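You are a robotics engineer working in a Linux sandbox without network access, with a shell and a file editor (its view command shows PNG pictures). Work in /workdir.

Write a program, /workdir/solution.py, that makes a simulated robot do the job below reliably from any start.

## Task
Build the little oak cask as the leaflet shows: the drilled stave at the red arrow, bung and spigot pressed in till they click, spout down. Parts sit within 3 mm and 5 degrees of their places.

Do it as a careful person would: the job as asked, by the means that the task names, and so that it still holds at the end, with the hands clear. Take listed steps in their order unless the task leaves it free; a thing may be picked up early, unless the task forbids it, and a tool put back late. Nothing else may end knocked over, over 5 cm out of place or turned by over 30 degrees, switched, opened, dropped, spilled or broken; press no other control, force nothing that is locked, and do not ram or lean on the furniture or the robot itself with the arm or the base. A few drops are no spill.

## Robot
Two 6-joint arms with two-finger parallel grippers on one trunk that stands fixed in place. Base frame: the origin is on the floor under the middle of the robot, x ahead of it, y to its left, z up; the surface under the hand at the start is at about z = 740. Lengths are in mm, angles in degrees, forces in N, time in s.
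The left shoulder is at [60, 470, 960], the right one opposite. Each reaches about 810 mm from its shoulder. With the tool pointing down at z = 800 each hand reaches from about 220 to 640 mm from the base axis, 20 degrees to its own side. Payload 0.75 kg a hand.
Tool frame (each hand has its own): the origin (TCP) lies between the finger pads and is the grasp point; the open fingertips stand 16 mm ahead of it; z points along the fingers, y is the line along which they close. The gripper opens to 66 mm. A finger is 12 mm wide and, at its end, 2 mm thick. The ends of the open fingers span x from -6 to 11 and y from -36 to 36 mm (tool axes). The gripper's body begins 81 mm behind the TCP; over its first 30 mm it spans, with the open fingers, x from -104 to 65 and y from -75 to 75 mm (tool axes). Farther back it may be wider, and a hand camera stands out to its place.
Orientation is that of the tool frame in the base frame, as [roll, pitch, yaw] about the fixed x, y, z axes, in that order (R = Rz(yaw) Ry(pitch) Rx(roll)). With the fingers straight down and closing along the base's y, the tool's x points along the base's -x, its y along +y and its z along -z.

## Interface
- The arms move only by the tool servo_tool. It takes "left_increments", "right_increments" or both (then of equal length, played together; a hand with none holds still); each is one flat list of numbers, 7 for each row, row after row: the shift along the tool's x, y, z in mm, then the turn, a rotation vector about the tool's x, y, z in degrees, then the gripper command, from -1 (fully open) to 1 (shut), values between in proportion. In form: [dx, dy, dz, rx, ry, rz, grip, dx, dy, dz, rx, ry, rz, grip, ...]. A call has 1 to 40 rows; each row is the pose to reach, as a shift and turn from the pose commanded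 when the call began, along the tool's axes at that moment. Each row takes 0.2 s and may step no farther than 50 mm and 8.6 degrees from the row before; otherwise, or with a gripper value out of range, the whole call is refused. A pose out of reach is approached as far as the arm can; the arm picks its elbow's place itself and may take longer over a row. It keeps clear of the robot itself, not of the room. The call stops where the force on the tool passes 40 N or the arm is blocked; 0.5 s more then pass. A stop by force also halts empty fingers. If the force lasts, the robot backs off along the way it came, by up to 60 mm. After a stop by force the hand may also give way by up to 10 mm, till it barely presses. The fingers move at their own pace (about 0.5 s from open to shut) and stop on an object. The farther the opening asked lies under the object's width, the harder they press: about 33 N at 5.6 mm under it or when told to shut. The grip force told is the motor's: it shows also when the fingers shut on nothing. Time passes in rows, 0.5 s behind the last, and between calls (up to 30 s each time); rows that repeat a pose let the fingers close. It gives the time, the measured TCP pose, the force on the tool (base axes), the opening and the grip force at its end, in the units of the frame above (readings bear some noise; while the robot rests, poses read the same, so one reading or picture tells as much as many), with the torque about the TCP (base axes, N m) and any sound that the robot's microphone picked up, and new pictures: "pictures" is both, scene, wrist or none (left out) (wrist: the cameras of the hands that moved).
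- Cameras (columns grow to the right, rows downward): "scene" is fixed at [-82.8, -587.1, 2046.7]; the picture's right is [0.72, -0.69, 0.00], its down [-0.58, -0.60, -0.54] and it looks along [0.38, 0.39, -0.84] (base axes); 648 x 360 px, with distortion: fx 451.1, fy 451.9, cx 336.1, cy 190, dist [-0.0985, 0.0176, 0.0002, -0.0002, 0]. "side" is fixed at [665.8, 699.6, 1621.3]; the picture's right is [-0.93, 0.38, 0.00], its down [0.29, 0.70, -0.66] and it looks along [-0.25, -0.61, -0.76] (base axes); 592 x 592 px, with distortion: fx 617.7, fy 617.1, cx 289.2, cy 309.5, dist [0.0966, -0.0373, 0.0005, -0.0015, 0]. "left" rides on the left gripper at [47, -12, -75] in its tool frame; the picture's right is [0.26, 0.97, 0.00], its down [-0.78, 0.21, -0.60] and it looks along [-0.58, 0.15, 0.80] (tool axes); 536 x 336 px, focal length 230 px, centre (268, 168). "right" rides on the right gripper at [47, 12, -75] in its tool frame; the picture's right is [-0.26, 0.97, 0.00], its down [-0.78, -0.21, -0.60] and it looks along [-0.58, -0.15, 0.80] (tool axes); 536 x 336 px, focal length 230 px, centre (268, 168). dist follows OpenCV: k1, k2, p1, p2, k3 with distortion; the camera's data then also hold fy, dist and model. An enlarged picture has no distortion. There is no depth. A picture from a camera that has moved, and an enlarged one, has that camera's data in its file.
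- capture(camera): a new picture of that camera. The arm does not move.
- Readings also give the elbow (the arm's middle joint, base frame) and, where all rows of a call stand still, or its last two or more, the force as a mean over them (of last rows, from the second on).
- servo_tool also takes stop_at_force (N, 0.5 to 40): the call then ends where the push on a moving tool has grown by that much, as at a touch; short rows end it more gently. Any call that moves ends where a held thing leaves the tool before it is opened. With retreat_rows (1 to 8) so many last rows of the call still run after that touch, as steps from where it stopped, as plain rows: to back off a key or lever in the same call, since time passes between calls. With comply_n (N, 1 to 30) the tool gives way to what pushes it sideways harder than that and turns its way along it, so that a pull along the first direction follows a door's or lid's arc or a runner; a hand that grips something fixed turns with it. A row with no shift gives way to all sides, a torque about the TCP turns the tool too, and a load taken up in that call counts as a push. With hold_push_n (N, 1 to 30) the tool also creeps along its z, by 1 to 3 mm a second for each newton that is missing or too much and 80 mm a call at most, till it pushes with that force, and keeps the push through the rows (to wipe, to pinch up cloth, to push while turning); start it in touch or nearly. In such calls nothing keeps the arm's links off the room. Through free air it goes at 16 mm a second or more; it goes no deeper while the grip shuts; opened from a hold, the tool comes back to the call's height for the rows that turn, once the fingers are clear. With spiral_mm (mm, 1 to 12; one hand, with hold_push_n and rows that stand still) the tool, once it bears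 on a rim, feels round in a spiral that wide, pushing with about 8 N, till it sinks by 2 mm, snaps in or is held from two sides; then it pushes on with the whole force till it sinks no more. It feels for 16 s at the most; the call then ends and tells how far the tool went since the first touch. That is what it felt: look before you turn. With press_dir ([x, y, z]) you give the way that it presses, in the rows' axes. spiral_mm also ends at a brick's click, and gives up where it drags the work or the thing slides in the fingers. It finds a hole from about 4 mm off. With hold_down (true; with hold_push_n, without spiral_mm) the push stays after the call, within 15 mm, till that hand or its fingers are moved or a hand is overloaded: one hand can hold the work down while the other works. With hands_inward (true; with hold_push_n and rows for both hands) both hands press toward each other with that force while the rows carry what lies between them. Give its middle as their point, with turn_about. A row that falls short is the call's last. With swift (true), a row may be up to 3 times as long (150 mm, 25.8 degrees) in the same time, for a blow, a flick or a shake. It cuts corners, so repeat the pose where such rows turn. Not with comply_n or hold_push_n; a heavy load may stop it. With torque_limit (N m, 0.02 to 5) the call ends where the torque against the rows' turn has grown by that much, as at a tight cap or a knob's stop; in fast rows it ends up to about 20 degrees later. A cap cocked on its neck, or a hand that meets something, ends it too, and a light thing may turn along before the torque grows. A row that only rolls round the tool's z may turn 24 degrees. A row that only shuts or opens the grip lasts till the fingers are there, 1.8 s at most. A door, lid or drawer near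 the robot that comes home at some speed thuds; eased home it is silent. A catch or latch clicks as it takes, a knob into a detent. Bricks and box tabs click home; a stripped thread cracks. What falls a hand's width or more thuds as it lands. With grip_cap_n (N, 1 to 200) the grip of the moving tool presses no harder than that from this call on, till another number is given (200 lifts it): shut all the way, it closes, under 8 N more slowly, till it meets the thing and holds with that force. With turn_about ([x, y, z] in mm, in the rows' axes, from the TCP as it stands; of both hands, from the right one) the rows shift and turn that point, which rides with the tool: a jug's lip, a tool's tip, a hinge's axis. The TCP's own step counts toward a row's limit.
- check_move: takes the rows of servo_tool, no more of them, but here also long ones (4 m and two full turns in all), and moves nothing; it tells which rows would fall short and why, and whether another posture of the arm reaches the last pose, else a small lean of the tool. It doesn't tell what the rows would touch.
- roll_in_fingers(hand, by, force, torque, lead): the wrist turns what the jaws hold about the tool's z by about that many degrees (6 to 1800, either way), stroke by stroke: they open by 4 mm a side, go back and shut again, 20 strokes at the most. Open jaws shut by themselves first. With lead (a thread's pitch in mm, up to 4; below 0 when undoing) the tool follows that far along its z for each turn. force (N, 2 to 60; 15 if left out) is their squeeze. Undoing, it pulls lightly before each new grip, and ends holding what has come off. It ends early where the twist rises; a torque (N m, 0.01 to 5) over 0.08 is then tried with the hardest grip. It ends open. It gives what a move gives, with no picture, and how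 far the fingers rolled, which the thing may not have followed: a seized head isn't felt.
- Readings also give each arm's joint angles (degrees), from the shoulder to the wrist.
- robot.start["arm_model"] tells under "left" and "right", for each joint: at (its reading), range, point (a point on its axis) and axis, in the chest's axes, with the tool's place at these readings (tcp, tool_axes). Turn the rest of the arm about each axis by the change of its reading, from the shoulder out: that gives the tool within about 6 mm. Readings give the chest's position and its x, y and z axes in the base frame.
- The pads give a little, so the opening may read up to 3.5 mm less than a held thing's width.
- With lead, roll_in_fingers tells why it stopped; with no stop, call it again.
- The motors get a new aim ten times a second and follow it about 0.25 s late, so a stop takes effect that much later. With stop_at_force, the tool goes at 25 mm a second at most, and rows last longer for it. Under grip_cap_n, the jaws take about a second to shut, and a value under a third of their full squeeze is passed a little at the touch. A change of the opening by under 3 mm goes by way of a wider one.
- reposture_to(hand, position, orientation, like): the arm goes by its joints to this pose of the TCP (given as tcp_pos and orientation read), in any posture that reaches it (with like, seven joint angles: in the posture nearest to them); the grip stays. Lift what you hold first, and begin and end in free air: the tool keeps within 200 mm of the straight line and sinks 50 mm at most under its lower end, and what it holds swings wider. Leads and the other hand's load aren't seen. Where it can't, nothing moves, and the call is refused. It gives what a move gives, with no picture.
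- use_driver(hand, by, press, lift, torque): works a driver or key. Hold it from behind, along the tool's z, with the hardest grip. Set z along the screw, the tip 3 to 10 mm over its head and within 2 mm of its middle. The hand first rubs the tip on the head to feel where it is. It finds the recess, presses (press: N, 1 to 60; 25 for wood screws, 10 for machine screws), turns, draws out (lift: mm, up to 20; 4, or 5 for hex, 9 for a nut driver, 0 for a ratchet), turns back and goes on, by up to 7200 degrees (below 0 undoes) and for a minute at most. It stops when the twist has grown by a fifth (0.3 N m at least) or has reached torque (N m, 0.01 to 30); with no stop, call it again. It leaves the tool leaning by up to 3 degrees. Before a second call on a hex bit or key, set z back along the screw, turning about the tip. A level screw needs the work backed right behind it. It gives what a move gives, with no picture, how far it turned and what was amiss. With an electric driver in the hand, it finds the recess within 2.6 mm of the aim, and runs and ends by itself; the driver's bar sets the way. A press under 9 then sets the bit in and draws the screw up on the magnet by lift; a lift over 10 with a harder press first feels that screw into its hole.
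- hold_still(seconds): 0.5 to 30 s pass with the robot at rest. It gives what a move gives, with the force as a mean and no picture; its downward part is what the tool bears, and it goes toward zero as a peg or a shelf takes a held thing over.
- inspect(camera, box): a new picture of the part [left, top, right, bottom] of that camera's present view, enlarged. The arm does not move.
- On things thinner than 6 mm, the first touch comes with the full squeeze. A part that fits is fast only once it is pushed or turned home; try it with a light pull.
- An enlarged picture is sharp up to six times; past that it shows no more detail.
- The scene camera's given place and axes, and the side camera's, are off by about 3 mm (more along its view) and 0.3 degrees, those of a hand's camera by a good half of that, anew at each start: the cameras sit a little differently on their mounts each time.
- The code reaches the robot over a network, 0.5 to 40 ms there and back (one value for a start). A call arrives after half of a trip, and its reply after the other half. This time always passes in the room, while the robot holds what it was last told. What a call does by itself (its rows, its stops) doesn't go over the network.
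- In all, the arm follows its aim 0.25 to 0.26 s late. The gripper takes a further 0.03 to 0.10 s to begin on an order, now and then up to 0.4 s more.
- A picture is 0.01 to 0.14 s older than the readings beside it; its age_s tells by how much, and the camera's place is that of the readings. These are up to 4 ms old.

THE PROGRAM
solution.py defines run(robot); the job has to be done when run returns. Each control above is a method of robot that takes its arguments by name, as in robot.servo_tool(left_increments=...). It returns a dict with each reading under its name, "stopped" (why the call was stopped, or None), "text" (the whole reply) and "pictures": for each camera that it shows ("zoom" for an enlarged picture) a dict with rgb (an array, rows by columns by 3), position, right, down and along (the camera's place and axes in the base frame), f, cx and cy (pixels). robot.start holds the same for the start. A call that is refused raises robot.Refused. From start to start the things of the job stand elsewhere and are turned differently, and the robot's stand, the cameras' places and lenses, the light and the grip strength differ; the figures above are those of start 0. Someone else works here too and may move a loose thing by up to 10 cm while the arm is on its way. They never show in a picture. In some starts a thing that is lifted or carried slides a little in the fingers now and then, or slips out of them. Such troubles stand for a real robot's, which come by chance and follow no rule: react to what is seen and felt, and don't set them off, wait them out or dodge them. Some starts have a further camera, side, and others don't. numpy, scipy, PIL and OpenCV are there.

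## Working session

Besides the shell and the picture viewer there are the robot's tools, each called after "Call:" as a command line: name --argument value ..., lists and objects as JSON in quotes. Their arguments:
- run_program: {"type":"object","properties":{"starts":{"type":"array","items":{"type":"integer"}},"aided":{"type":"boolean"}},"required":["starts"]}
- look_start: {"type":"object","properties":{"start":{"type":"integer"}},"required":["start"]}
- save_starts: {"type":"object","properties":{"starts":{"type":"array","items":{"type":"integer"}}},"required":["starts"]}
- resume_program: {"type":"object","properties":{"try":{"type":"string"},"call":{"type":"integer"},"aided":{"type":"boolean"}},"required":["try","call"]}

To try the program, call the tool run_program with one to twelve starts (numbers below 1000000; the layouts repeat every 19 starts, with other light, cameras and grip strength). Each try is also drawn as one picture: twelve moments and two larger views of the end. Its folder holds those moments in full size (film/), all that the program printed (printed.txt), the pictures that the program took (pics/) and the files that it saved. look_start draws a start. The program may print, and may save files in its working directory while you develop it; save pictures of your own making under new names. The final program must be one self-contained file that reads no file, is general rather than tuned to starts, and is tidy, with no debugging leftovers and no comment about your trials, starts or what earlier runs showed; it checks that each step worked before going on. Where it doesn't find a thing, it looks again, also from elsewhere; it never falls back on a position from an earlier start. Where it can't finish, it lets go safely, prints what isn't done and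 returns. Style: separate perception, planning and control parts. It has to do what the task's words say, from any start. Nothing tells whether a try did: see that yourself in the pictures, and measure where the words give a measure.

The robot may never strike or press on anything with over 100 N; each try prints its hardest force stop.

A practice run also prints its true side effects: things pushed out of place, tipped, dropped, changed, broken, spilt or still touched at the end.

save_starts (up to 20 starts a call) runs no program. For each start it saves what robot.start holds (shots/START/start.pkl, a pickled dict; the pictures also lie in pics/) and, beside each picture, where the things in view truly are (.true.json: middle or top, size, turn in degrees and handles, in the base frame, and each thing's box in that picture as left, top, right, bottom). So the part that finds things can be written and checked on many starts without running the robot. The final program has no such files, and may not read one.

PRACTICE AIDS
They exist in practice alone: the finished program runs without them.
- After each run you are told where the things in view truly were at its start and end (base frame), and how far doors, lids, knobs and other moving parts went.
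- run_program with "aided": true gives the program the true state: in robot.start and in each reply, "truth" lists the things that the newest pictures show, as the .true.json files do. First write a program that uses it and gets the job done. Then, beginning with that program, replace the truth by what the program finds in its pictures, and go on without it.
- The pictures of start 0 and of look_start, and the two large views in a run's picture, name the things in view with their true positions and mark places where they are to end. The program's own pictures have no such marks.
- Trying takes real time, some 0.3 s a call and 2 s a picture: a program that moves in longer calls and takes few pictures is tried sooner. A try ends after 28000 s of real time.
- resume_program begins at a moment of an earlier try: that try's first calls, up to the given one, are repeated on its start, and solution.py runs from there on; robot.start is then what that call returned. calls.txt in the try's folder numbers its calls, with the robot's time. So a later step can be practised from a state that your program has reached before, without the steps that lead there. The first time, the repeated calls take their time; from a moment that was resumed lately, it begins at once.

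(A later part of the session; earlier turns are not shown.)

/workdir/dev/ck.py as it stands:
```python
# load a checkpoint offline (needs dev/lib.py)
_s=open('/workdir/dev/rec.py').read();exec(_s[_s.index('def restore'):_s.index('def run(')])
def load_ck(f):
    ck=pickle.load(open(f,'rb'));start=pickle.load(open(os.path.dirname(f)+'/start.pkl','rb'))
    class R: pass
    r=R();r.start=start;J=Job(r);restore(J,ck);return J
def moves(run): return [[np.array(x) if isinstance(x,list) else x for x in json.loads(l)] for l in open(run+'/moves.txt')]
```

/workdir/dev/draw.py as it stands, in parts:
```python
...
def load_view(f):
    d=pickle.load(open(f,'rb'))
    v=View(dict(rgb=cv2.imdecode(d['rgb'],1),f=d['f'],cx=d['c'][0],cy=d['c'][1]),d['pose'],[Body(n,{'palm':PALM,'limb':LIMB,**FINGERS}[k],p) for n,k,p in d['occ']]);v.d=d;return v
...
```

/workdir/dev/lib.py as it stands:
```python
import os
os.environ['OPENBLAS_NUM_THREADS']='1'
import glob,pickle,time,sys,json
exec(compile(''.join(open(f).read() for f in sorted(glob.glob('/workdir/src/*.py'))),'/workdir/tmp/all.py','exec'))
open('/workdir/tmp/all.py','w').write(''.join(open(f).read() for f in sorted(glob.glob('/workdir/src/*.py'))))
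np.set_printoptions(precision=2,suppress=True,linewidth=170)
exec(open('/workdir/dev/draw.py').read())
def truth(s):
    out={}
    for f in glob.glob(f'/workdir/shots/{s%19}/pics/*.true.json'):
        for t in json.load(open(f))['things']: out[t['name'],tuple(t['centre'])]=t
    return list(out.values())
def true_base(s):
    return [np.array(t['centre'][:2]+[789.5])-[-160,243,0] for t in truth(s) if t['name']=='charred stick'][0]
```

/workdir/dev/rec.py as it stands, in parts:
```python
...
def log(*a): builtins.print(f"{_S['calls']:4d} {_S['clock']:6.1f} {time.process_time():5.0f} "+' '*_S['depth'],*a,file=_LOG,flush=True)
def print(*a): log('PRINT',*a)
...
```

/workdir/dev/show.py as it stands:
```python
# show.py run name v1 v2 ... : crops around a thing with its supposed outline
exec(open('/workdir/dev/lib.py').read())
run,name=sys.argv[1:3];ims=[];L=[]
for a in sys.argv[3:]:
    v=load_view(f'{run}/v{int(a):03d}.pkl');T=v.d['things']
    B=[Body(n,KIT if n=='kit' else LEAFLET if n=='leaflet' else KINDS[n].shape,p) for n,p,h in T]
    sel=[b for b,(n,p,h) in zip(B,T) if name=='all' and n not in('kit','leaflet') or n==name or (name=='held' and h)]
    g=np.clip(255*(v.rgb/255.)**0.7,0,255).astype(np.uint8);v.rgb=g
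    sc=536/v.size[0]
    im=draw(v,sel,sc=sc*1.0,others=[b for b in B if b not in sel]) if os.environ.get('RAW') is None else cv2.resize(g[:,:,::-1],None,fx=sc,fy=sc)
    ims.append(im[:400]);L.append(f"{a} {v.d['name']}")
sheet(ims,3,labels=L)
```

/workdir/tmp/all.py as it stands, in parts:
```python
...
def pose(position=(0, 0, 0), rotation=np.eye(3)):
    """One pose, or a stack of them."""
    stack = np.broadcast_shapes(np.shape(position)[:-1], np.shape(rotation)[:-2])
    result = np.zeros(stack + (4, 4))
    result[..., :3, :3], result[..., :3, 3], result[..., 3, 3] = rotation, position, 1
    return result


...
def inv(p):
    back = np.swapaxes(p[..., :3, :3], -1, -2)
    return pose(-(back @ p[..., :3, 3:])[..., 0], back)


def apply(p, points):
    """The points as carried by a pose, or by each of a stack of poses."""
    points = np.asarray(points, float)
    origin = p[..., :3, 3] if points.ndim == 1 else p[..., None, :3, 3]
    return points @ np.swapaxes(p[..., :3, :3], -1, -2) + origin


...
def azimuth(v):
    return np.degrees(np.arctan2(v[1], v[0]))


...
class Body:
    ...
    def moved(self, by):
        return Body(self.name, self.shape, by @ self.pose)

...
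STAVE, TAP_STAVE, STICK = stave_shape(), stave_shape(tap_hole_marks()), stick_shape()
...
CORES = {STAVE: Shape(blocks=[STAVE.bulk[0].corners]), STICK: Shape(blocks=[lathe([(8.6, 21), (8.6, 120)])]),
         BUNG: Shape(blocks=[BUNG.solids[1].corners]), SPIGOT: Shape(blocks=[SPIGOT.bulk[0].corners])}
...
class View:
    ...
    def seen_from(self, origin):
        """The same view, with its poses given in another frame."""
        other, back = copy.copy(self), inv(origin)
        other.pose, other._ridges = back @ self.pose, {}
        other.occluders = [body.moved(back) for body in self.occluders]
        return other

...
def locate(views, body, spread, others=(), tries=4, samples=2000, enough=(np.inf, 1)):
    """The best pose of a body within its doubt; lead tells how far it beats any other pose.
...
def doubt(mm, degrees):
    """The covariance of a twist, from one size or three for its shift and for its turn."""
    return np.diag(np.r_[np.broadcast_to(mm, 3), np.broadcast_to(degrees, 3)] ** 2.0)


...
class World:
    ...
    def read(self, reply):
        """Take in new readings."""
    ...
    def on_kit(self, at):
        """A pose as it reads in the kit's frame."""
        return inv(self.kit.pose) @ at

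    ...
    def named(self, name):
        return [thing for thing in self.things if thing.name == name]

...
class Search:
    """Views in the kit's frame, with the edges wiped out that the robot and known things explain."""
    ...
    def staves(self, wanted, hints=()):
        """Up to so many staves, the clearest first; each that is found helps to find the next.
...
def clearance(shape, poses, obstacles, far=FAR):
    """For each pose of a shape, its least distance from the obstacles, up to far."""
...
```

```bash
cd /workdir && awk '$1>=598 && $1<=712' runs/028_start69/log.txt | cut -c1-170
```

```text
 598 1087.3    85  _get_clear right
 598 1087.3    85  PRINT Setback: no way for the right arm.
 598 1087.3    85  == CK stave S(144) seated 9
 598 1087.3    85  insertion stave@[-102. -179.  156.] S(144) P(c1.5,s0,o22) G(right,w10,o66,c0.0,f-1,p[ -2.  -5. 141.],y[ 1.   -0.02  0.  ],z[-0.01 -0.67 -0.74])
 601 1097.6    86  v296 left f230 | kit 174/0.58/174 d1.3,0.1 | stave 81/0.72/81 d2.1,0.7
 602 1097.6    86  v297 left f495 | kit 79/0.54/79 d0.3,0.0 | stave 51/0.71/50 d0.4,0.6
 604 1103.8    86  v298 left f230 | kit 201/0.62/201 d0.7,0.1 | stave 57/0.70/58 d0.3,0.2
 605 1103.8    86  hover .
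 605 1103.8    86   v299 left f674 | kit 54/0.58/54 d0.1,0.0 | stave 52/0.74/53 d0.7,0.2
 606 1106.3    86   pre [13.61  1.18  0.44] tip [ 0.33  1.13 13.61] rot [ 0.32 -0.14] sd 2.53
 607 1106.3    86   v300 left f544 | kit 100/0.67/100 d0.4,0.1 | stave 51/0.66/51 d1.4,0.2
 608 1106.3    86   v301 scene f2805 | kit 187/0.57/187 d0.0,0.0 | stave 58/0.57/59 d0.7,0.2
 608 1106.3    86   miss [14.33  0.61  0.13] tip [ 0.61  0.   14.33] rot [-0.08 -0.04] sd 0.45
 610 1108.8    86  lean right [ 0. -0. -3.] F [-0.5, -1.2, 4.8] off [-1.6  -2.38 -7.08] ok
 610 1108.8    86  pre [0.79 6.05 1.12] tip [-0.99  5.97  0.79] rot [1.08 0.21] sd 2.65
 611 1108.8    86  v302 left f594 | kit 81/0.65/81 d0.4,0.0 | stave 54/0.70/56 d3.6,1.7
 612 1108.8    86  v303 scene f2805 | kit 212/0.61/212 d0.0,0.0 | stave 78/0.66/78 d1.3,0.6
 612 1108.8    86  miss [0.79 0.65 1.25] tip [-0.63 -0.17  0.79] rot [-1.15  0.18] sd 0.49
 612 1108.8    86  ease_home
 614 1111.5    86  grip right 21.6 -> 22.1 F [2.2, 3.2, 0.2]
 615 1113.8    86  == CK stave S(144) seated 9
 615 1113.8    86  examine S(144)
 616 1113.8    86   v304 left f518 | kit 106/0.63/106 d0.7,0.1
 617 1113.8    86   v305 right f448 | kit 194/0.63/194 d3.1,0.4
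 618 1113.8    87   v306 scene f2802 | kit 190/0.56/190 d0.1,0.0
 619 1113.8    87   v307 side f3662 | kit 60/0.51/61 d0.0,0.0
 619 1113.8    87   miss fit stave 4 views 136/0.52/509 [0.29 0.91 0.51] home
 619 1113.8    87  == CK stave S(-144) seated 10
 619 1113.8    88  check_on stave@[179. 186. -33.]
 621 1117.9    88   v308 left f230 | kit 42/0.67/42 d4.0,0.3 | stave 59/0.54/58 d4.2,8.6
 622 1117.9    88   v309 left f480 | kit 15/0.91/8 d0.6,0.1 | stave 76/0.65/75 d0.9,0.6
 624 1121.5    88   v310 left f230 | kit 13/0.94/4 d0.3,0.2 | stave 39/0.50/40 d3.5,0.4
 625 1121.5   123  shove stave@[179. 184. -35.] T(left,p[-17.  -5. -31.],s[ 27. -15.  74.],z[-0.91 -0.41  0.  ])
 625 1121.5   123   v311 left f526 | kit 6/0.83/5 d0.1,0.0 | stave 59/0.56/59 d0.7,0.5
 627 1156.0   123   v312 left f230 | kit 62/0.62/62 d1.0,0.2 | stave 24/0.43/25 d2.1,0.3
 628 1157.6   123   grip left 0.0 -> 0.0 F [-1.8, 0.3, 1.4]
 630 1159.7   123   v313 left f230 | kit 43/0.75/43 d0.9,0.1
 633 1165.8   123  check_on stave@[180. 185. -34.] 2
 635 1168.2   123   v314 left f230 | kit 14/0.84/14 d0.7,0.1 | stave 50/0.55/40 d10.6,3.3
 636 1168.2   123   v315 left f531 | kit NO 1/0.92/1 | stave 77/0.62/76 d1.2,0.4
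 638 1172.4   123   v316 left f230 | kit 126/0.66/126 d0.9,0.3 | stave 55/0.65/55 d0.6,0.3
 639 1172.4   123  v317 left f529 | kit 24/0.72/24 d0.8,0.1 | stave 71/0.70/70 d0.6,0.3
 639 1172.4   123  == CK stave S(-144) seated 10
 639 1172.4   124  check_on stave@[186. 193. -35.]
 641 1178.0   124   v318 left f230 | kit 13/0.77/7 d0.6,0.1 | stave 42/0.51/43 d0.8,0.8
 642 1178.0   125  take stave@[186. 193. -34.] G(left,w38,o53,c3.6,f-1,p[12.  5. 16.],y[ 0.17 -0.97  0.15],z[-0.97 -0.2  -0.16])
 642 1178.0   125   v319 left f480 | kit NO 3/0.93/3 | stave 59/0.56/59 d0.3,0.8
 644 1183.4   126   v320 left f230 | kit 14/0.93/4 d0.8,0.2 | stave 50/0.57/50 d1.2,1.6
 646 1185.5   126   v321 left f230 | kit 10/0.88/9 d0.8,0.1 | stave 61/0.59/61 d0.3,0.3
 648 1189.0   126   grip left 0.0 -> 0.1 F [1.5, -1.0, 0.5]
 650 1191.8   126   grip left 52.7 -> 53.3 F [-2.5, 0.8, -1.2]
 651 1194.2   126  PRINT Setback: the stave wasn't gripped as planned.
 651 1194.2   126  recover stave@[185. 193. -34.]
 651 1194.2   126   forget stave@[185. 193. -34.]
 651 1194.2   126   take_stock . . 5 .
 654 1203.7   126    v322 left f230 | kit 103/0.71/103 d1.0,0.3
 656 1207.1   126    v323 left f230 | kit 90/0.57/90 d0.6,0.3
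 658 1215.3   126    v324 left f230 | kit 202/0.61/202 d1.5,0.1
 660 1218.5   126    v325 left f230 | kit 119/0.71/119 d1.1,0.1
 662 1221.1   126    v326 left f230 | kit 298/0.64/298 d1.1,0.3
 664 1226.3   126    v327 scene f1500 | kit 203/0.72/203 d0.0,0.0
 665 1226.3   131  v328 side f1487 | kit 280/0.63/280 d0.1,0.0
 665 1226.3   131  == CK stave S(-144) seated 10
 665 1226.3   131  take_stock . . 6
 667 1233.5   131   v329 left f230 | kit 251/0.68/251 d0.6,0.1
 669 1236.8   131   v330 left f230 | kit 191/0.68/191 d1.9,0.1
 671 1241.2   131   v331 left f230 | kit 233/0.59/233 d0.3,0.1
 673 1245.4   131   v332 left f230 | kit 116/0.58/116 d1.9,0.1
 675 1251.1   131   v333 left f230 | kit 315/0.74/315 d0.7,0.2
 677 1256.3   131   v334 left f230 | kit 173/0.66/173 d0.3,0.1
 679 1260.1   131   v335 scene f792 | kit 170/0.74/170 d0.0,0.0
 680 1260.1   136  PRINT Setback: no stave is to be seen.
 680 1260.1   136  v336 side f846 | kit 700/0.67/700 d0.0,0.0
 680 1260.1   136  == CK stave S(-144) seated 10
 680 1260.1   136  take_stock . . 6
 682 1268.0   136   v337 left f230 | kit 297/0.70/297 d0.8,0.1
 684 1274.9   136   v338 left f230 | kit 333/0.68/333 d1.2,0.1
 686 1279.6   136   v339 left f230 | kit 325/0.67/325 d0.8,0.0
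 688 1282.9   136   v340 left f230 | kit 183/0.55/183 d0.9,0.1
 690 1284.9   137   v341 left f230 | kit 209/0.56/209 d0.8,0.1
 692 1291.4   137   v342 left f230 | kit 266/0.69/266 d1.8,0.2
 694 1295.6   137   v343 scene f1404 | kit 289/0.70/289 d0.0,0.0
 695 1295.6   142  PRINT Setback: no stave is to be seen.
 695 1295.6   142  v344 side f1274 | kit 721/0.63/721 d0.0,0.0
 695 1295.6   142  == CK stave S(-144) seated 10
 695 1295.6   142  take_stock . . 6
 697 1305.5   142   v345 left f230 | kit 302/0.68/302 d1.2,0.1
 699 1310.5   142   v346 left f230 | kit 124/0.82/124 d1.6,0.1
 701 1316.8   142   v347 left f230 | kit 98/0.64/98 d1.5,0.0
 703 1323.2   142   v348 left f230 | kit 317/0.79/317 d0.3,0.0
 705 1327.2   142   v349 left f230 | kit 164/0.66/164 d0.7,0.1
 707 1333.3   142   v350 left f230 | kit 241/0.58/241 d0.8,0.0
 709 1337.3   142   v351 scene f635 | kit 184/0.67/184 d0.0,0.0
 710 1337.3   147  PRINT Setback: no stave is to be seen.
 710 1337.3   147  v352 side f728 | kit 597/0.69/597 d0.0,0.0
 710 1337.3   147  == CK stave S(-144) seated 10
 710 1337.3   147  take_stock . . 6
 712 1345.8   147   v353 right f230 | kit 90/0.54/90 d0.8,0.1
```

View /workdir/runs/028_start69/film.png

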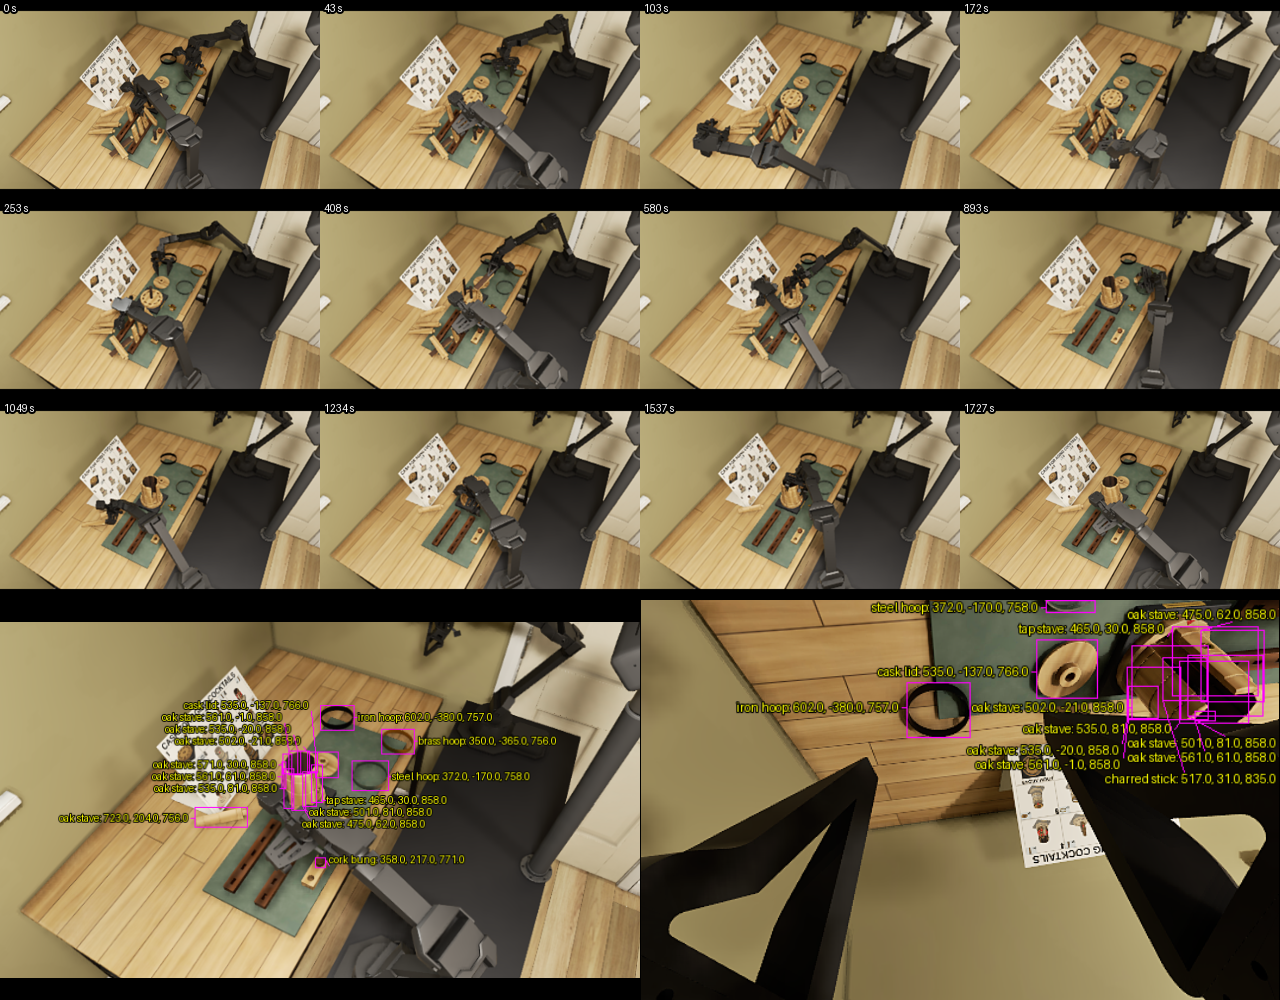

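```bash
cd /workdir && timeout 60 python -u dev/show.py runs/028_start69 stave 308 309 311 316 317 320 321 322 323 324 327 328
```

```text
(no output)
```

View /workdir/tmp/m.png

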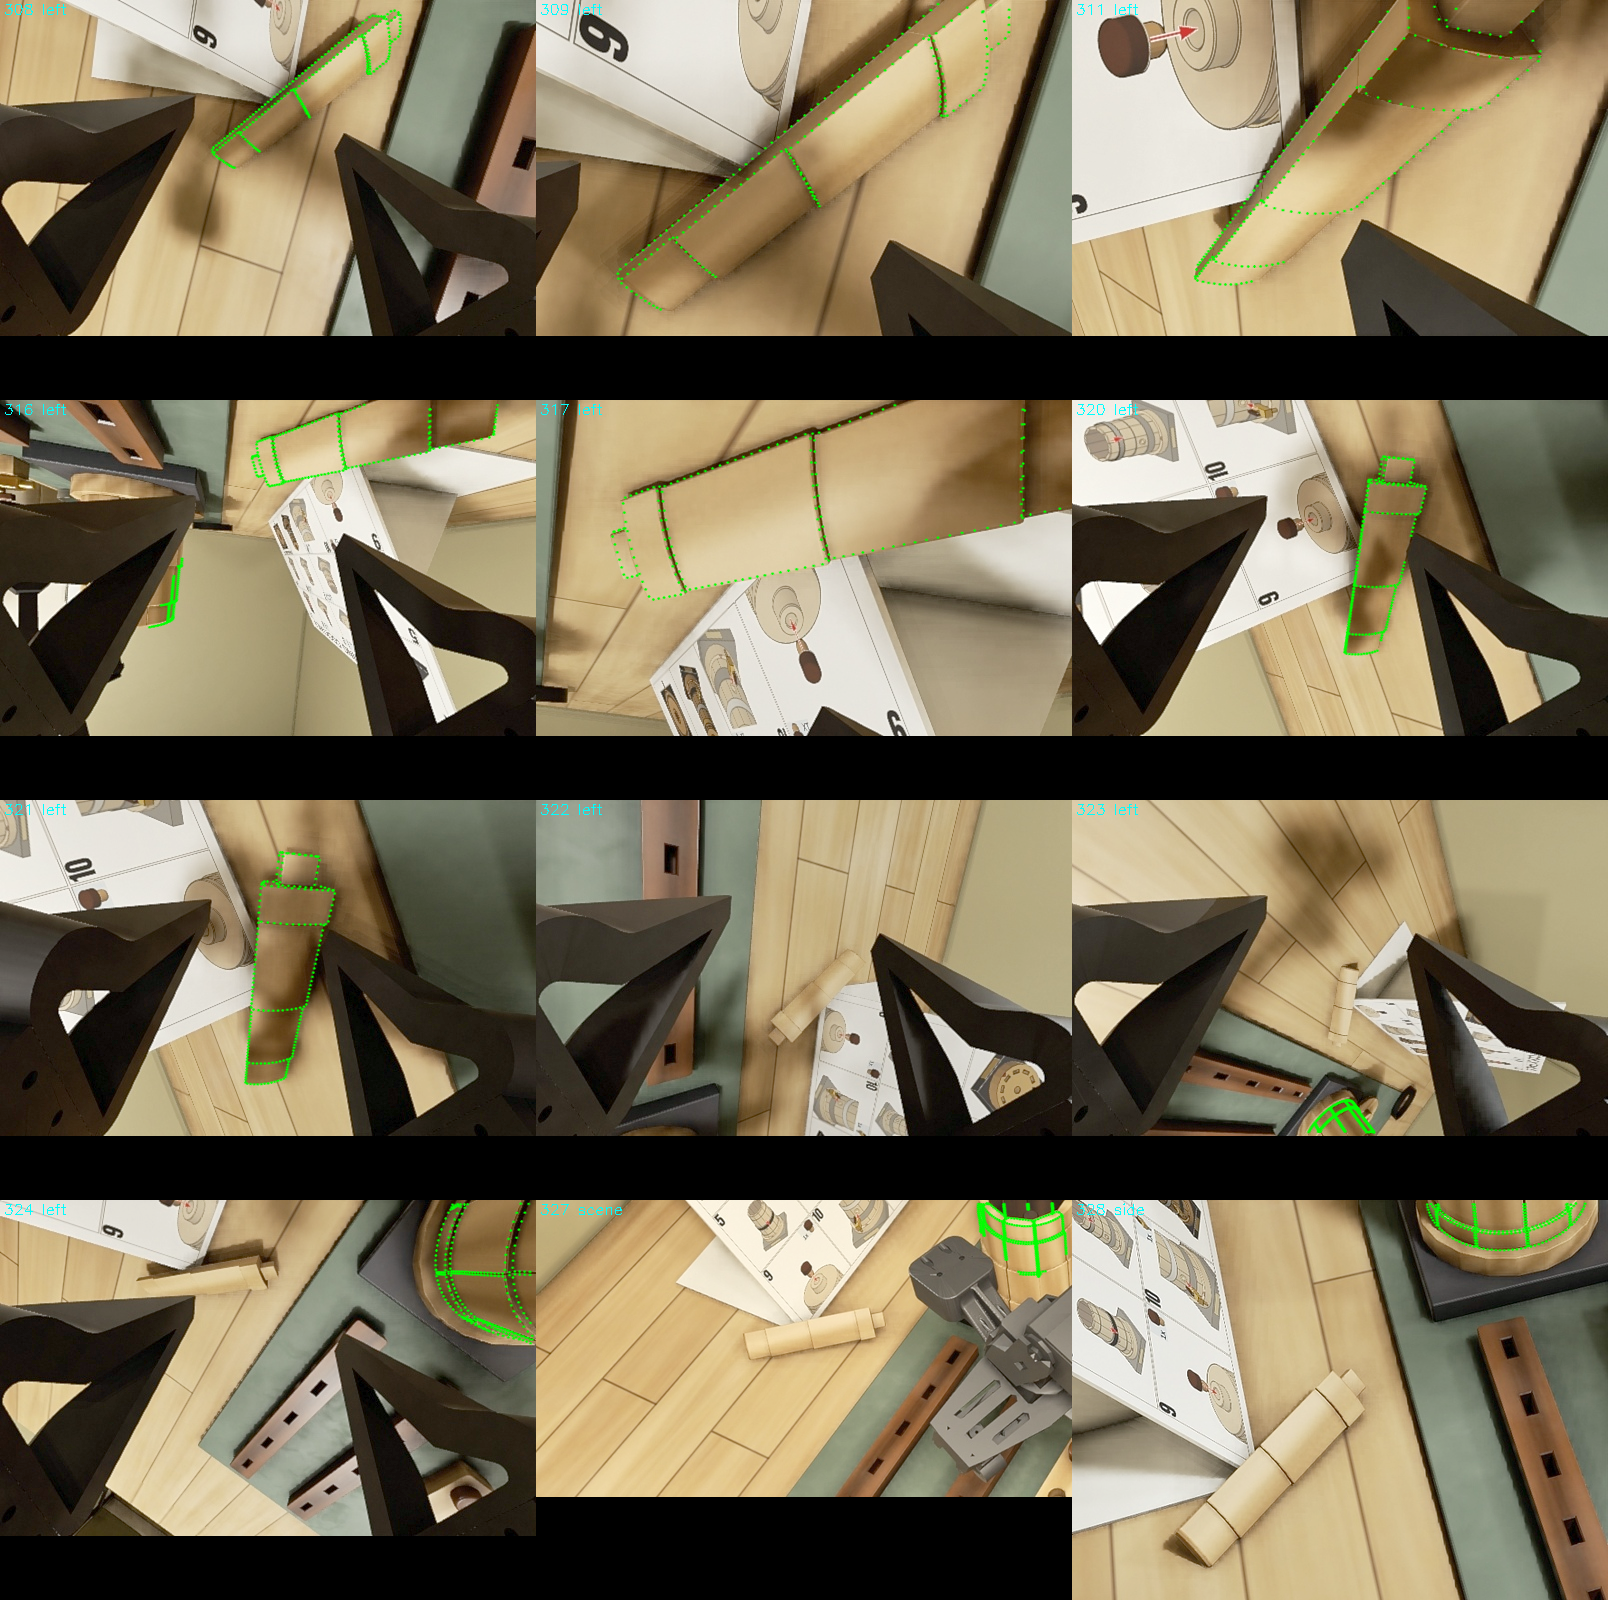

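```bash
cd /workdir && for r in runs/*_start12 runs/*_start31 runs/*_start50; do echo $r; grep -E "(take|shove|drag) stave@\[ ?(1[6-9]|2)[0-9]+\. +1|END|gripped" $r/log.txt | cut -c1-180; done; cat src/c_kit.py | sed -n 1,86p
```

```text
runs/*_start12
runs/023_start31
1087 2378.3   487  END 236 MB 3619 s {'capture': (359, 462), 'reposture_to': (2, 2), 'servo_tool': (414, 1956), 'inspect': (312, 412)} 2 2 {'OPENBLAS_NUM_THREADS': '1', 'OMP_NUM_TH
runs/024_start50
 683 1475.2   358  take stave@[180. 184. -35.] G(left,w36,o44,c4.1,f-1,p[ 9.  4. 66.],y[ 0.27 -0.96 -0.05],z[-0.9  -0.27  0.35])
 693 1496.8   359  PRINT Setback: the stave wasn't gripped as planned.
 778 1705.9   423  shove stave@[207. 174. -45.] T(left,p[  8.   0. -34.],s[-0. 27. 77.],z[ 0.74 -0.67  0.08])
 794 1736.5   430  shove stave@[205. 174. -45.] T(left,p[  9.   3. -24.],s[-2. 21. 50.],z[ 0.7  -0.71 -0.01])
 811 1771.5   437  PRINT Setback: the stave can be neither gripped nor pushed.
 817 1783.4   442  shove stave@[207. 175. -44.] T(left,p[  7.  -6. -33.],s[-0. 22. 50.],z[ 0.71 -0.69 -0.11])
 837 1820.1   449  shove stave@[217. 184. -46.] T(left,p[  8. -18. -19.],s[-7. 54. 58.],z[ 0.79 -0.5   0.35])
 858 1869.7   457  shove stave@[224. 190. -47.] T(left,p[  8. -24. -14.],s[-4. 47. 36.],z[ 0.73 -0.47  0.49])
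 878 1913.0   467  shove stave@[229. 193. -46.] T(left,p[  8. -24. -24.],s[-6. 63. 56.],z[ 0.81 -0.49  0.32])
 898 1950.0   477  take stave@[236. 199. -45.] G(left,w38,o63,c5.3,f-1,p[-3.  1.  3.],y[-0.06  0.95  0.32],z[ 0.69 -0.19  0.7 ])
1083 2397.6   587  END 344 MB 6006 s {'capture': (284, 462), 'reposture_to': (4, 5), 'servo_tool': (550, 4274), 'inspect': (245, 483)} 2 2 {'OPENBLAS_NUM_THREADS': '1', 'OMP_NUM_TH


# ======================================================================================
# The shapes of the kit and of the robot.
# ======================================================================================

# The kit's own frame has its origin in the middle of the base, just under the slots' chamfers.
BASE_TOP, MAT_LEVEL, TABLE_LEVEL, TABLE_EDGE = 0.7, -39.3, -49.3, -239.7
SLOT_RADIUS, TAP_SLOT = 52.6, 180
STAVE_HEIGHT, TENON_LENGTH, STAVE_INSIDE = 150, 14, -7.1
STAVE_STEPS = ((62.8, 0, 17), (60.2, 17, 73), (57.6, 73, 123.3), (55, 123.3, 150))
TAP_HOLE = np.array([7.6, 0, 54.6])
RACK_SLOTS = np.array([[x, 244.5 + 54 * k, -21.8] for x in (-69.9, 35.2) for k in range(-2, 3)])
STICK_HOLDER, SPIGOT_REST = np.array([-160, 243, -36.0]), np.array([-134.4, 0, -10.1])


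def kit_shapes():
    """The kit as the cameras see it; the base, racks and holders alone; the mat and the table alone."""
    slot = rectangle(3.75, 9.25, 0) + SLOT_RADIUS * X
    marks = [(apply(turn(36 * k * Z), slot), Z) for k in range(10)]
    marks += [(circle(9.4, 0, 16), Z), (np.array([[-62, 0, 0], [-72, 9.5, 0], [-72, -9.5, 0]]), Z),
              (rectangle(154.2, 409.7, MAT_LEVEL) - 45.5 * X, Z), (circle(8.8, -17.8, 16) + [-160, 187.1, 0], Z)]
    solids = [lathe([(71.9, 0), (71.9, -19.8)], 20, 9), box(-79.6, 79.6, -79.6, 79.6, MAT_LEVEL, -19.8),
              box(-180, -140, 165.2, 265, MAT_LEVEL, -17.8), box(-159.3, -135.5, -11.8, 11.8, MAT_LEVEL, -17.8)]
    solids += [box(x - 17.9, x + 17.9, 109.4, 378.9, MAT_LEVEL, -21.8) for x in set(RACK_SLOTS[:, 0])]
    marks += [(rectangle(4, 9.7, 0) + slot, Z) for slot in RACK_SLOTS]
    marks += [(np.array([[TABLE_EDGE, y, TABLE_LEVEL] for y in (-440, 440)]), np.array([Z, -Z]))]
    blocks = [box(-199.7, 108.7, -409.7, 409.7, TABLE_LEVEL, MAT_LEVEL),
              box(TABLE_EDGE, 600, -900, 900, TABLE_LEVEL - 40, TABLE_LEVEL)]
    return Shape(solids, marks, blocks, 4), Shape(blocks=solids), Shape(blocks=blocks)


def leaflet_shape():
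    """An A3 sheet that leans back on its stand; the origin is the middle of its lower edge."""
    sheet = apply(turn(30 * Y), box(0, 2, -210, 210, 0, 297))
    stand = np.vstack([apply(turn(30 * Y), box(4, 5, -190, 190, 10, 200)), box(10, 190, -200, 200, 0, 1)])
    return Shape([sheet], blocks=[stand], spacing=10)


def tap_hole_marks():
    return [(apply(pose([x, 0, TAP_HOLE[2]], rot(90 * Y)), circle(radius, 0, 14)), np.sign(x) * X)
            for x, radius in ((STAVE_INSIDE, 5.5), (TAP_HOLE[0], 5.1), (TAP_HOLE[0], 9.5))]


def stave_shape(marks=()):
    """x points out of the cask and z up; the origin is in the shoulder, over the tenon."""
    solids = [box(-3.5, 3.5, -9, 9, -TENON_LENGTH, 0)]
    for radius, low, high in STAVE_STEPS:
        section = np.vstack([radius * heading(np.linspace(-17.4, 17.4, 7)) - SLOT_RADIUS * X,
                             [[STAVE_INSIDE, -14.2, 0], [STAVE_INSIDE, 14.2, 0]]])
        solids.append(np.vstack([section + low * Z, section + high * Z]))
    middle = np.array([[0, y, z] for y in (-7, 7) for z in (10, 35, 80, 110, 140)])
    return Shape(solids, marks, bulk=[np.vstack(solids[1:]), solids[0]],
                 patches=[(middle + STAVE_INSIDE * X, -X, -0.5), (middle + 5 * X, X, 0.3)])


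def stick_shape():
    """The origin is in the foot; the top end has no grooves."""
    return Shape([lathe([(8.6, 0), (8.6, 120)], 20)], spacing=2.5,
                 patches=[(circle(8.6, z, 6), circle(1, 0, 6), -0.4) for z in range(25, 120, 20)])


def hoop_shape(radius, height, wall=2.1):
    """The origin is in the middle of the lower rim."""
    pieces = [np.array([r * heading(15.0 * (k + j)) + z * Z for r in (radius - wall + 0.5, radius - 0.1)
                        for j in (0, 1) for z in (0, height)]) for k in range(24)]
    outward = circle(1, 0, 60, 3)
    rims = [(circle(radius, height, 60), Z), (circle(radius - wall, height, 60), Z),
            (circle(radius, 0, 60), outward), (circle(radius - wall, 0, 60), -outward)]
    return Shape(marks=rims, blocks=pieces, spacing=7, bulk=[np.vstack(pieces[k:k + 2]) for k in range(0, 24, 2)])


def lid_shape():
    """The origin is in the underside of the rim."""
    return Shape([lathe([(43, -8), (43, 0)], 32), lathe([(55.2, 0), (55.2, 7.3)], 40),
                  lathe([(20, 7.3), (20, 23)])], [(circle(8.9, 23, 16), Z)], patches=[(circle(42, 7.3, 12), Z, 0.4)])


def bung_shape():
    """The origin is in the underside of the head."""
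    return Shape([lathe([(6.9, -15), (8.5, -12.2), (8.5, 0)], 20),
                  lathe([(13.9, 0), (13.9, 11.7), (12.2, 14.1)])], spacing=2,
                 patches=[(circle(6, 14.1, 4), Z, -0.3), (circle(13.9, 6, 8), circle(1, 0, 8), -0.3),
                          (circle(8.5, -9, 8), circle(1, 0, 8), 0.3)])

grep: runs/*_start12/log.txt: No such file or directory
```

```bash
cd /workdir && cat > tmp/t3.py <<'E'
exec(open('dev/lib.py').read());exec(open('dev/ck.py').read())
run='runs/028_start69'
V=[load_view(f'{run}/v{k:03d}.pkl') for k in range(322,329)]
views=[v.seen_from([p for n,p,h in v.d['things'] if n=='kit'][0]) for v in V]
J=load_ck(run+f'/ck0665.pkl');w=J.world
B=[t.moved(inv(w.kit.pose)) for t in w.things]
leaf=[b for b in B if b.name=='leaflet'][0]
f=locate(views,leaf,doubt([10,10,1],[.3,1,4]),[b for b in B if b is not leaf],samples=3000)
print('leaflet',leaf.pose[:3,3],azimuth(leaf.pose[:3,0]),'->',f.pose[:3,3],azimuth(f.pose[:3,0]),f.score,f.share,apply(leaf.pose,[0,210,0]),apply(f.pose,[0,210,0]))
S=Search(views,[b for b in B if b is not leaf])
for f in S.staves(1):
    print(round(f.score),round(f.share,2),apply(f.pose,STAVE.centre),f.pose[:3,0],f.pose[:3,2],clearance(CORES[STAVE],f.pose[None],[leaf],0.))
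    pickle.dump(f.pose,open('tmp/p69.pkl','wb'))
w=load_ck(run+f'/ck0619.pkl').world;t=[t for t in w.named('stave') if not t.seated][0];print(w.on_kit(t.pose),clearance(STAVE,w.on_kit(t.pose)[None],[leaf]))
E
timeout 60 python -u tmp/t3.py; cat > tmp/st.py <<'E'
import glob,re,numpy as np
def P(l): return np.array(re.search(r'@\[([^\]]*)\]',l).group(1).split(),float)
G=[]
for r in sorted(glob.glob('/workdir/runs/02[3468]_start*')):
    L=open(r+'/log.txt').read().split('\n')
    for i,l in enumerate(L):
        if 'PRINT' in l and 'slipped out' in l:
            prev=[x for x in L[:i] if re.search(r' (take|pass_on|insertion|lay_down) ',x)][-1]
            fg=[x for x in L[i:] if 'forget' in x][:1]
            ad=[x for x in L[i:i+40] if ' add ' in x]
            g=[x for x in L[:i] if ' grip ' in x][-1]
            print(r[-11:],l.split()[0],'after',' '.join(prev.split()[3:5])[:18],prev.split()[0],'|',' '.join(g.split()[:1]+g.split()[4:8]),'| at',fg and P(fg[0]),'->',[P(a) for a in ad])
        if re.search(r' take (tap )?stave',l):
            c=float(re.search(r',c([\d.]+),',l).group(1));nx=[x for x in L[i+1:i+30] if 'PRINT' in x or '== CK' in x][0]
            G.append((c,r[-11:],l.split()[0],l[l.index('@'):],nx[nx.index('PRINT'):] if 'PRINT' in nx else 'ok'))
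for g in sorted(G):
    if g[0]>2.2 or 'gripped' in g[-1] or 'come up' in g[-1]: print(*g)
print(len(G))
E
python tmp/st.py
```

```text
leaflet [209.36 -21.25 -44.34] 4.2474590651289414 -> [227.3  -34.12 -45.31] 1.5992360078533123 118.06092662442917 0.7082294524542512 [193.81 188.17 -44.12] [221.44 175.8  -45.03]
262 0.57 [205.63 173.6  -33.57] [-0.51  0.59  0.62] [ 0.75  0.66 -0.01] [-8.]
[[ -0.6    0.51   0.61 138.38]
 [  0.47  -0.4    0.79 130.99]
 [  0.65   0.76  -0.   -34.14]
 [  0.     0.     0.     1.  ]] [3.91]
023_start37 298 after pass_on stave@[160 297 | 295 left 0.0 -> 34.7 | at [  1. 159.  75.] -> [array([ 86., 205., -21.])]
023_start37 598 after take stave@[-55. 591 | 597 left 0.0 -> 29.7 | at [-55. 431. -27.] -> [array([-53., 429., -43.])]
023_start37 667 after take stave@[-54. 660 | 666 left 0.0 -> 31.5 | at [-53. 430. -23.] -> [array([-52., 432., -44.])]
023_start52 831 after take stave@[-31. 823 | 830 left 0.0 -> 34.4 | at [-29. 168. -16.] -> [array([-31., 168., -33.]), array([-20., 206., -33.])]
023_start52 861 after pass_on stave@[-33 860 | 858 left 0.0 -> 33.7 | at [-20. 204.  20.] -> [array([-20., 206., -33.])]
024_start36 217 after pass_on stave@[ 216 | 201 left 50.4 -> 50.5 | at [-136.  -89.  121.] -> [array([-150.,  -56.,  -28.])]
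024_start39 637 after pass_on stave@[161 636 | 634 left 0.0 -> 31.5 | at [ -4. 150. 226.] -> [array([ 21.,  93., -23.])]
024_start39 757 after take stave@[ 740 | 747 left 0.0 -> 9.9 | at [ 15. 103.  10.] -> [array([ 40.,  99., -23.])]
024_start50 640 after pass_on stave@[157 638 | 636 left 0.0 -> 34.8 | at [-13.  29. 321.] -> [array([127., -86., -37.])]
024_start50 1027 after insertion iron 1025 | 1023 right 0.0 -> 1.4 | at [  71. -239.  117.] -> [array([  85., -320.,  -30.])]
024_start51 664 after pass_on stave@[-78 663 | 661 left 0.0 -> 33.6 | at [-15. 321.  58.] -> [array([-66., 421., -36.]), array([-117.,  202.,  -33.])]
024_start51 915 after pass_on stave@[-20 914 | 912 left 0.0 -> 33.1 | at [-69. 222.  25.] -> [array([-60., 217., -15.]), array([ 67., 202., -24.])]
024_start71 720 after take stave@[-31. 713 | 719 left 0.0 -> 34.8 | at [-30. 169. -14.] -> [array([-32., 168., -33.])]
024_start72 745 after pass_on stave@[ 734 | 732 left 0.0 -> 34.8 | at [-124.  -69.  131.] -> [array([ -72., -110.,  -29.])]
026_start38 509 after take stave@[-121. 501 | 508 left 0.0 -> 33.3 | at [-120.  385.   -4.] -> []
026_start48 231 after take stave@[ 222 | 229 left 0.0 -> 34.5 | at [ 18. 105.  32.] -> [array([ 13., 109., -12.])]
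026_start48 593 after pass_on stave@[182 592 | 589 left 0.0 -> 34.7 | at [ -9. 200.  95.] -> [array([ 48., 223., -13.])]
026_start48 730 after pass_on stave@[-11 728 | 726 left 0.0 -> 35.1 | at [-126.   78.   86.] -> [array([-118.,  106.,  -33.]), array([-116.,  104.,  -33.])]
026_start48 758 after take stave@[-118. 751 | 757 left 0.0 -> 36.0 | at [-116.  106.   -5.] -> [array([-116.,  104.,  -33.])]
026_start56 608 after pass_on stave@[ 606 | 604 left 0.0 -> 30.3 | at [-47. 230. 129.] -> [array([ 19., 161., -16.])]
026_start56 894 after insertion steel 892 | 890 right 0.0 -> 1.1 | at [-108. -112.  217.] -> [array([-120.,  -75.,  -21.])]
028_start58 178 after pass_on stave@[-65 170 | 167 left 50.6 -> 50.4 | at [-124.   98.  114.] -> [array([-19., 213., -34.])]
028_start58 277 after pass_on stave@[ 275 | 273 left 0.0 -> 31.5 | at [ -7. 398.  97.] -> [array([-49., 436., -26.]), array([ 41., 430., -36.])]
028_start91 330 after pass_on stave@[ 329 | 327 left 0.0 -> 34.5 | at [ 79. 328.  22.] -> [array([ 78., 376., -14.])]
028_start91 555 after pass_on stave@[ 554 | 552 left 0.0 -> 30.3 | at [-121.   18.  275.] -> [array([-147., -156.,  -23.]), array([-150., -157.,  -22.])]
028_start91 585 after take stave@[-146. 577 | 584 right 0.0 -> 33.9 | at [-148. -156.    4.] -> [array([-150., -157.,  -22.])]
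0.9 026_start43 659 @[126. 164. -39.] G(left,w18,o36,c0.9,f15,p[ -2.   0. -11.],y[0. 1. 0.],z[0.71 0.   0.71]) PRINT Setback: the stave wasn't gripped as planned.
1.0 024_start51 356 @[162. 196. -29.] G(left,w7,o25,c1.0,f3,p[ 0. -1. -9.],y[-1.  0. -0.],z[0.   0.87 0.5 ]) PRINT Setback: the stave wasn't gripped as planned.
1.1 028_start61 662 @[116. 461. -46.] G(left,w18,o36,c1.1,f26,p[-5.  0. -9.],y[0. 1. 0.],z[1. 0. 0.]) PRINT Setback: the stave wasn't gripped as planned.
1.5 028_start70 550 @[-19. 210. -34.] G(left,w18,o36,c1.5,f27,p[-5.  0. -7.],y[0. 1. 0.],z[ 0.97  0.   -0.26]) PRINT Setback: the stave wasn't gripped as planned.
2.1 028_start61 741 @[138. 283. -42.] G(left,w36,o46,c2.1,f-1,p[11.  0. 73.],y[0.07 0.99 0.13],z[-0.84  0.13 -0.53]) PRINT Setback: the stave wasn't gripped as planned.
2.3 023_start30 667 @[ 83. 284. -33.] G(left,w36,o44,c2.3,f-1,p[-0.  1. 19.],y[0.08 1.   0.04],z[ 0.99 -0.08  0.12]) ok
2.3 026_start46 586 @[230. 276. -44.] G(left,w18,o36,c2.3,f84,p[ -3.   0. -13.],y[-0. -1.  0.],z[0.87 0.   0.5 ]) ok
2.3 028_start54 600 @[118. 325. -35.] G(left,w36,o58,c2.3,f-1,p[ 6. -2. 41.],y[0.26 0.95 0.17],z[-0.81  0.31 -0.5 ]) PRINT Setback: the left arm can't follow a line.
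2.3 028_start70 542 @[-20. 210. -34.] G(left,w34,o42,c2.3,f-1,p[-3. -1. 81.],y[ 0.04  1.   -0.04],z[ 0.98 -0.03  0.19]) PRINT Setback: the stave has shifted.
2.4 024_start36 727 @[-110.  254.  -33.] G(left,w18,o25,c2.4,f21,p[-3.  0. -9.],y[0. 1. 0.],z[0.97 0.   0.26]) ok
2.4 024_start51 904 @[-20. 210. -34.] G(left,w34,o43,c2.4,f-1,p[-4. -1. 84.],y[0.02 1.   0.07],z[ 0.98 -0.04  0.18]) ok
2.4 026_start90 784 @[-17. 181. -35.] G(left,w34,o42,c2.4,f-1,p[-4. -1. 80.],y[0.05 1.   0.01],z[ 0.99 -0.05 -0.12]) ok
2.4 028_start58 485 @[-19. 214. -33.] G(left,w18,o25,c2.4,f25,p[-3.  0. -8.],y[0. 1. 0.],z[1. 0. 0.]) ok
2.6 026_start40 377 @[ 88. 294. -35.] G(left,w33,o40,c2.6,f-1,p[ -7.   0. 127.],y[-0.    1.    0.03],z[ 0.99  0.01 -0.13]) ok
2.7 023_start52 882 @[-20. 206. -33.] G(left,w36,o44,c2.7,f-1,p[-3.  0. 18.],y[-0.01 -1.   -0.04],z[ 0.97  0.   -0.25]) ok
2.7 023_start53 588 @[-119.  291.  -33.] G(left,w34,o43,c2.7,f-1,p[-5. -2. 87.],y[ 0.01  1.   -0.07],z[0.95 0.01 0.31]) ok
2.7 024_start35 530 @[-17. 286. -33.] G(left,w34,o42,c2.7,f-1,p[-4. -4. 91.],y[-0.11  0.99 -0.02],z[0.95 0.11 0.3 ]) ok
2.7 024_start50 714 @[138. -92. -40.] G(right,w33,o56,c2.7,f-1,p[ -7.  -1. 138.],y[ 0.01 -0.97 -0.25],z[ 0.62  0.2  -0.76]) ok
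2.7 028_start83 670 @[ 95. 211. -35.] G(left,w34,o48,c2.7,f-1,p[-6. -1. 81.],y[ 0.03  1.   -0.07],z[ 0.89 -0.06 -0.45]) ok
2.9 026_start48 779 @[-116.  104.  -33.] G(left,w36,o54,c2.9,f-1,p[-3.  2. 45.],y[0.04 1.   0.  ],z[ 0.99 -0.04 -0.16]) ok
3.1 024_start71 630 @[105. 216. -34.] G(left,w33,o49,c3.1,f-1,p[ -6.   0. 129.],y[ 0.07  0.98 -0.18],z[ 0.89 -0.14 -0.42]) ok
3.1 026_start90 613 @[105. 216. -34.] G(left,w33,o44,c3.1,f-1,p[ -6.   0. 129.],y[ 0.07  0.98 -0.18],z[ 0.89 -0.14 -0.42]) ok
3.3 024_start39 521 @[165. 296. -29.] G(left,w17,o27,c3.3,f-1,p[ 1. 13. 12.],y[ 0.99 -0.14 -0.04],z[-0.09 -0.83  0.56]) ok
3.3 028_start58 551 @[165. 297. -29.] G(left,w17,o27,c3.3,f-1,p[ 1. 13. 12.],y[ 0.99 -0.14 -0.04],z[-0.09 -0.83  0.56]) ok
3.6 024_start72 725 @[ 93. 232. -34.] G(left,w36,o48,c3.6,f-1,p[-2.  0. 74.],y[-0.    0.98 -0.22],z[ 0.86 -0.11 -0.5 ]) ok
3.6 028_start69 642 @[186. 193. -34.] G(left,w38,o53,c3.6,f-1,p[12.  5. 16.],y[ 0.17 -0.97  0.15],z[-0.97 -0.2  -0.16]) PRINT Setback: the stave wasn't gripped as planned.
3.8 023_start37 652 @[-54. 428. -42.] G(left,w34,o53,c3.8,f-1,p[-8. -0. 76.],y[ 0.07 -1.    0.03],z[0.97 0.07 0.21]) PRINT Setback: the stave has shifted.
3.9 028_start70 758 @[ 62. 198. -25.] G(left,w14,o36,c3.9,f-1,p[  2. -16.  31.],y[-0.98 -0.18  0.01],z[-0.18  0.92 -0.36]) ok
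4.1 023_start37 688 @[-52. 432. -43.] G(left,w36,o43,c4.1,f-1,p[-5. -3. 30.],y[ 0.1  -0.99 -0.02],z[ 0.97  0.1  -0.21]) ok
4.1 024_start50 683 @[180. 184. -35.] G(left,w36,o44,c4.1,f-1,p[ 9.  4. 66.],y[ 0.27 -0.96 -0.05],z[-0.9  -0.27  0.35]) PRINT Setback: the stave wasn't gripped as planned.
4.2 023_start27 672 @[227. 285. -47.] G(left,w36,o55,c4.2,f-1,p[-7. -0. 17.],y[ 0.09  1.   -0.03],z[ 0.76 -0.04  0.65]) ok
4.2 023_start47 653 @[159.  48. -42.] G(right,w38,o51,c4.2,f-1,p[11. -1.  3.],y[ 0.03 -1.   -0.09],z[-0.73 -0.09  0.68]) ok
4.3 028_start69 324 @[-67. 124. -13.] G(right,w17,o48,c4.3,f-1,p[ 5.  6. 10.],y[ 0.8  -0.59  0.12],z[-0.59 -0.71  0.39]) ok
4.8 023_start37 626 @[-54. 428. -43.] G(left,w36,o55,c4.8,f-1,p[-6.  1. 23.],y[ 0.13 -0.99 -0.06],z[0.96 0.11 0.27]) PRINT Setback: the stave has shifted.
5.3 024_start50 898 @[236. 199. -45.] G(left,w38,o63,c5.3,f-1,p[-3.  1.  3.],y[-0.06  0.95  0.32],z[ 0.69 -0.19  0.7 ]) ok
5.6 024_start39 740 @[ 21.  93. -24.] G(left,w9,o39,c5.6,f-1,p[  5. -12. 130.],y[-0.79 -0.61 -0.03],z[-0.54  0.72 -0.44]) PRINT Setback: the stave has slipped out.
6.1 024_start71 713 @[-31. 168. -32.] G(left,w38,o62,c6.1,f-1,p[-4. -0.  7.],y[-0.05  0.96 -0.28],z[ 0.95 -0.04 -0.31]) PRINT Setback: the stave has slipped out.
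6.2 023_start52 823 @[-31. 168. -33.] G(left,w38,o62,c6.2,f-1,p[-4. -0.  7.],y[-0.05  0.96 -0.28],z[ 0.95 -0.04 -0.31]) PRINT Setback: the stave has slipped out.
8.0 024_start50 317 @[-46. 147. -13.] G(right,w17,o52,c8.0,f-1,p[6. 1. 1.],y[-0.7   0.7   0.14],z[-0.58 -0.67  0.47]) PRINT Setback: the stave isn't where it was.
8.2 023_start52 852 @[-30. 168. -32.] G(left,w38,o66,c8.2,f-1,p[-4.  3.  6.],y[ 0.03 -0.89  0.46],z[ 0.86 -0.21 -0.46]) ok
9.0 024_start51 984 @[ 67. 202. -26.] G(left,w36,o66,c9.0,f-1,p[ 8. -5. 71.],y[0.31 0.79 0.54],z[-0.65  0.58 -0.49]) ok
10.4 023_start45 671 @[128. 196. -42.] G(left,w33,o66,c10.4,f-1,p[-11.   2. 142.],y[ 0.08  0.79 -0.6 ],z[ 0.83 -0.39 -0.41]) PRINT Setback: the stave wasn't gripped as planned.
435
```

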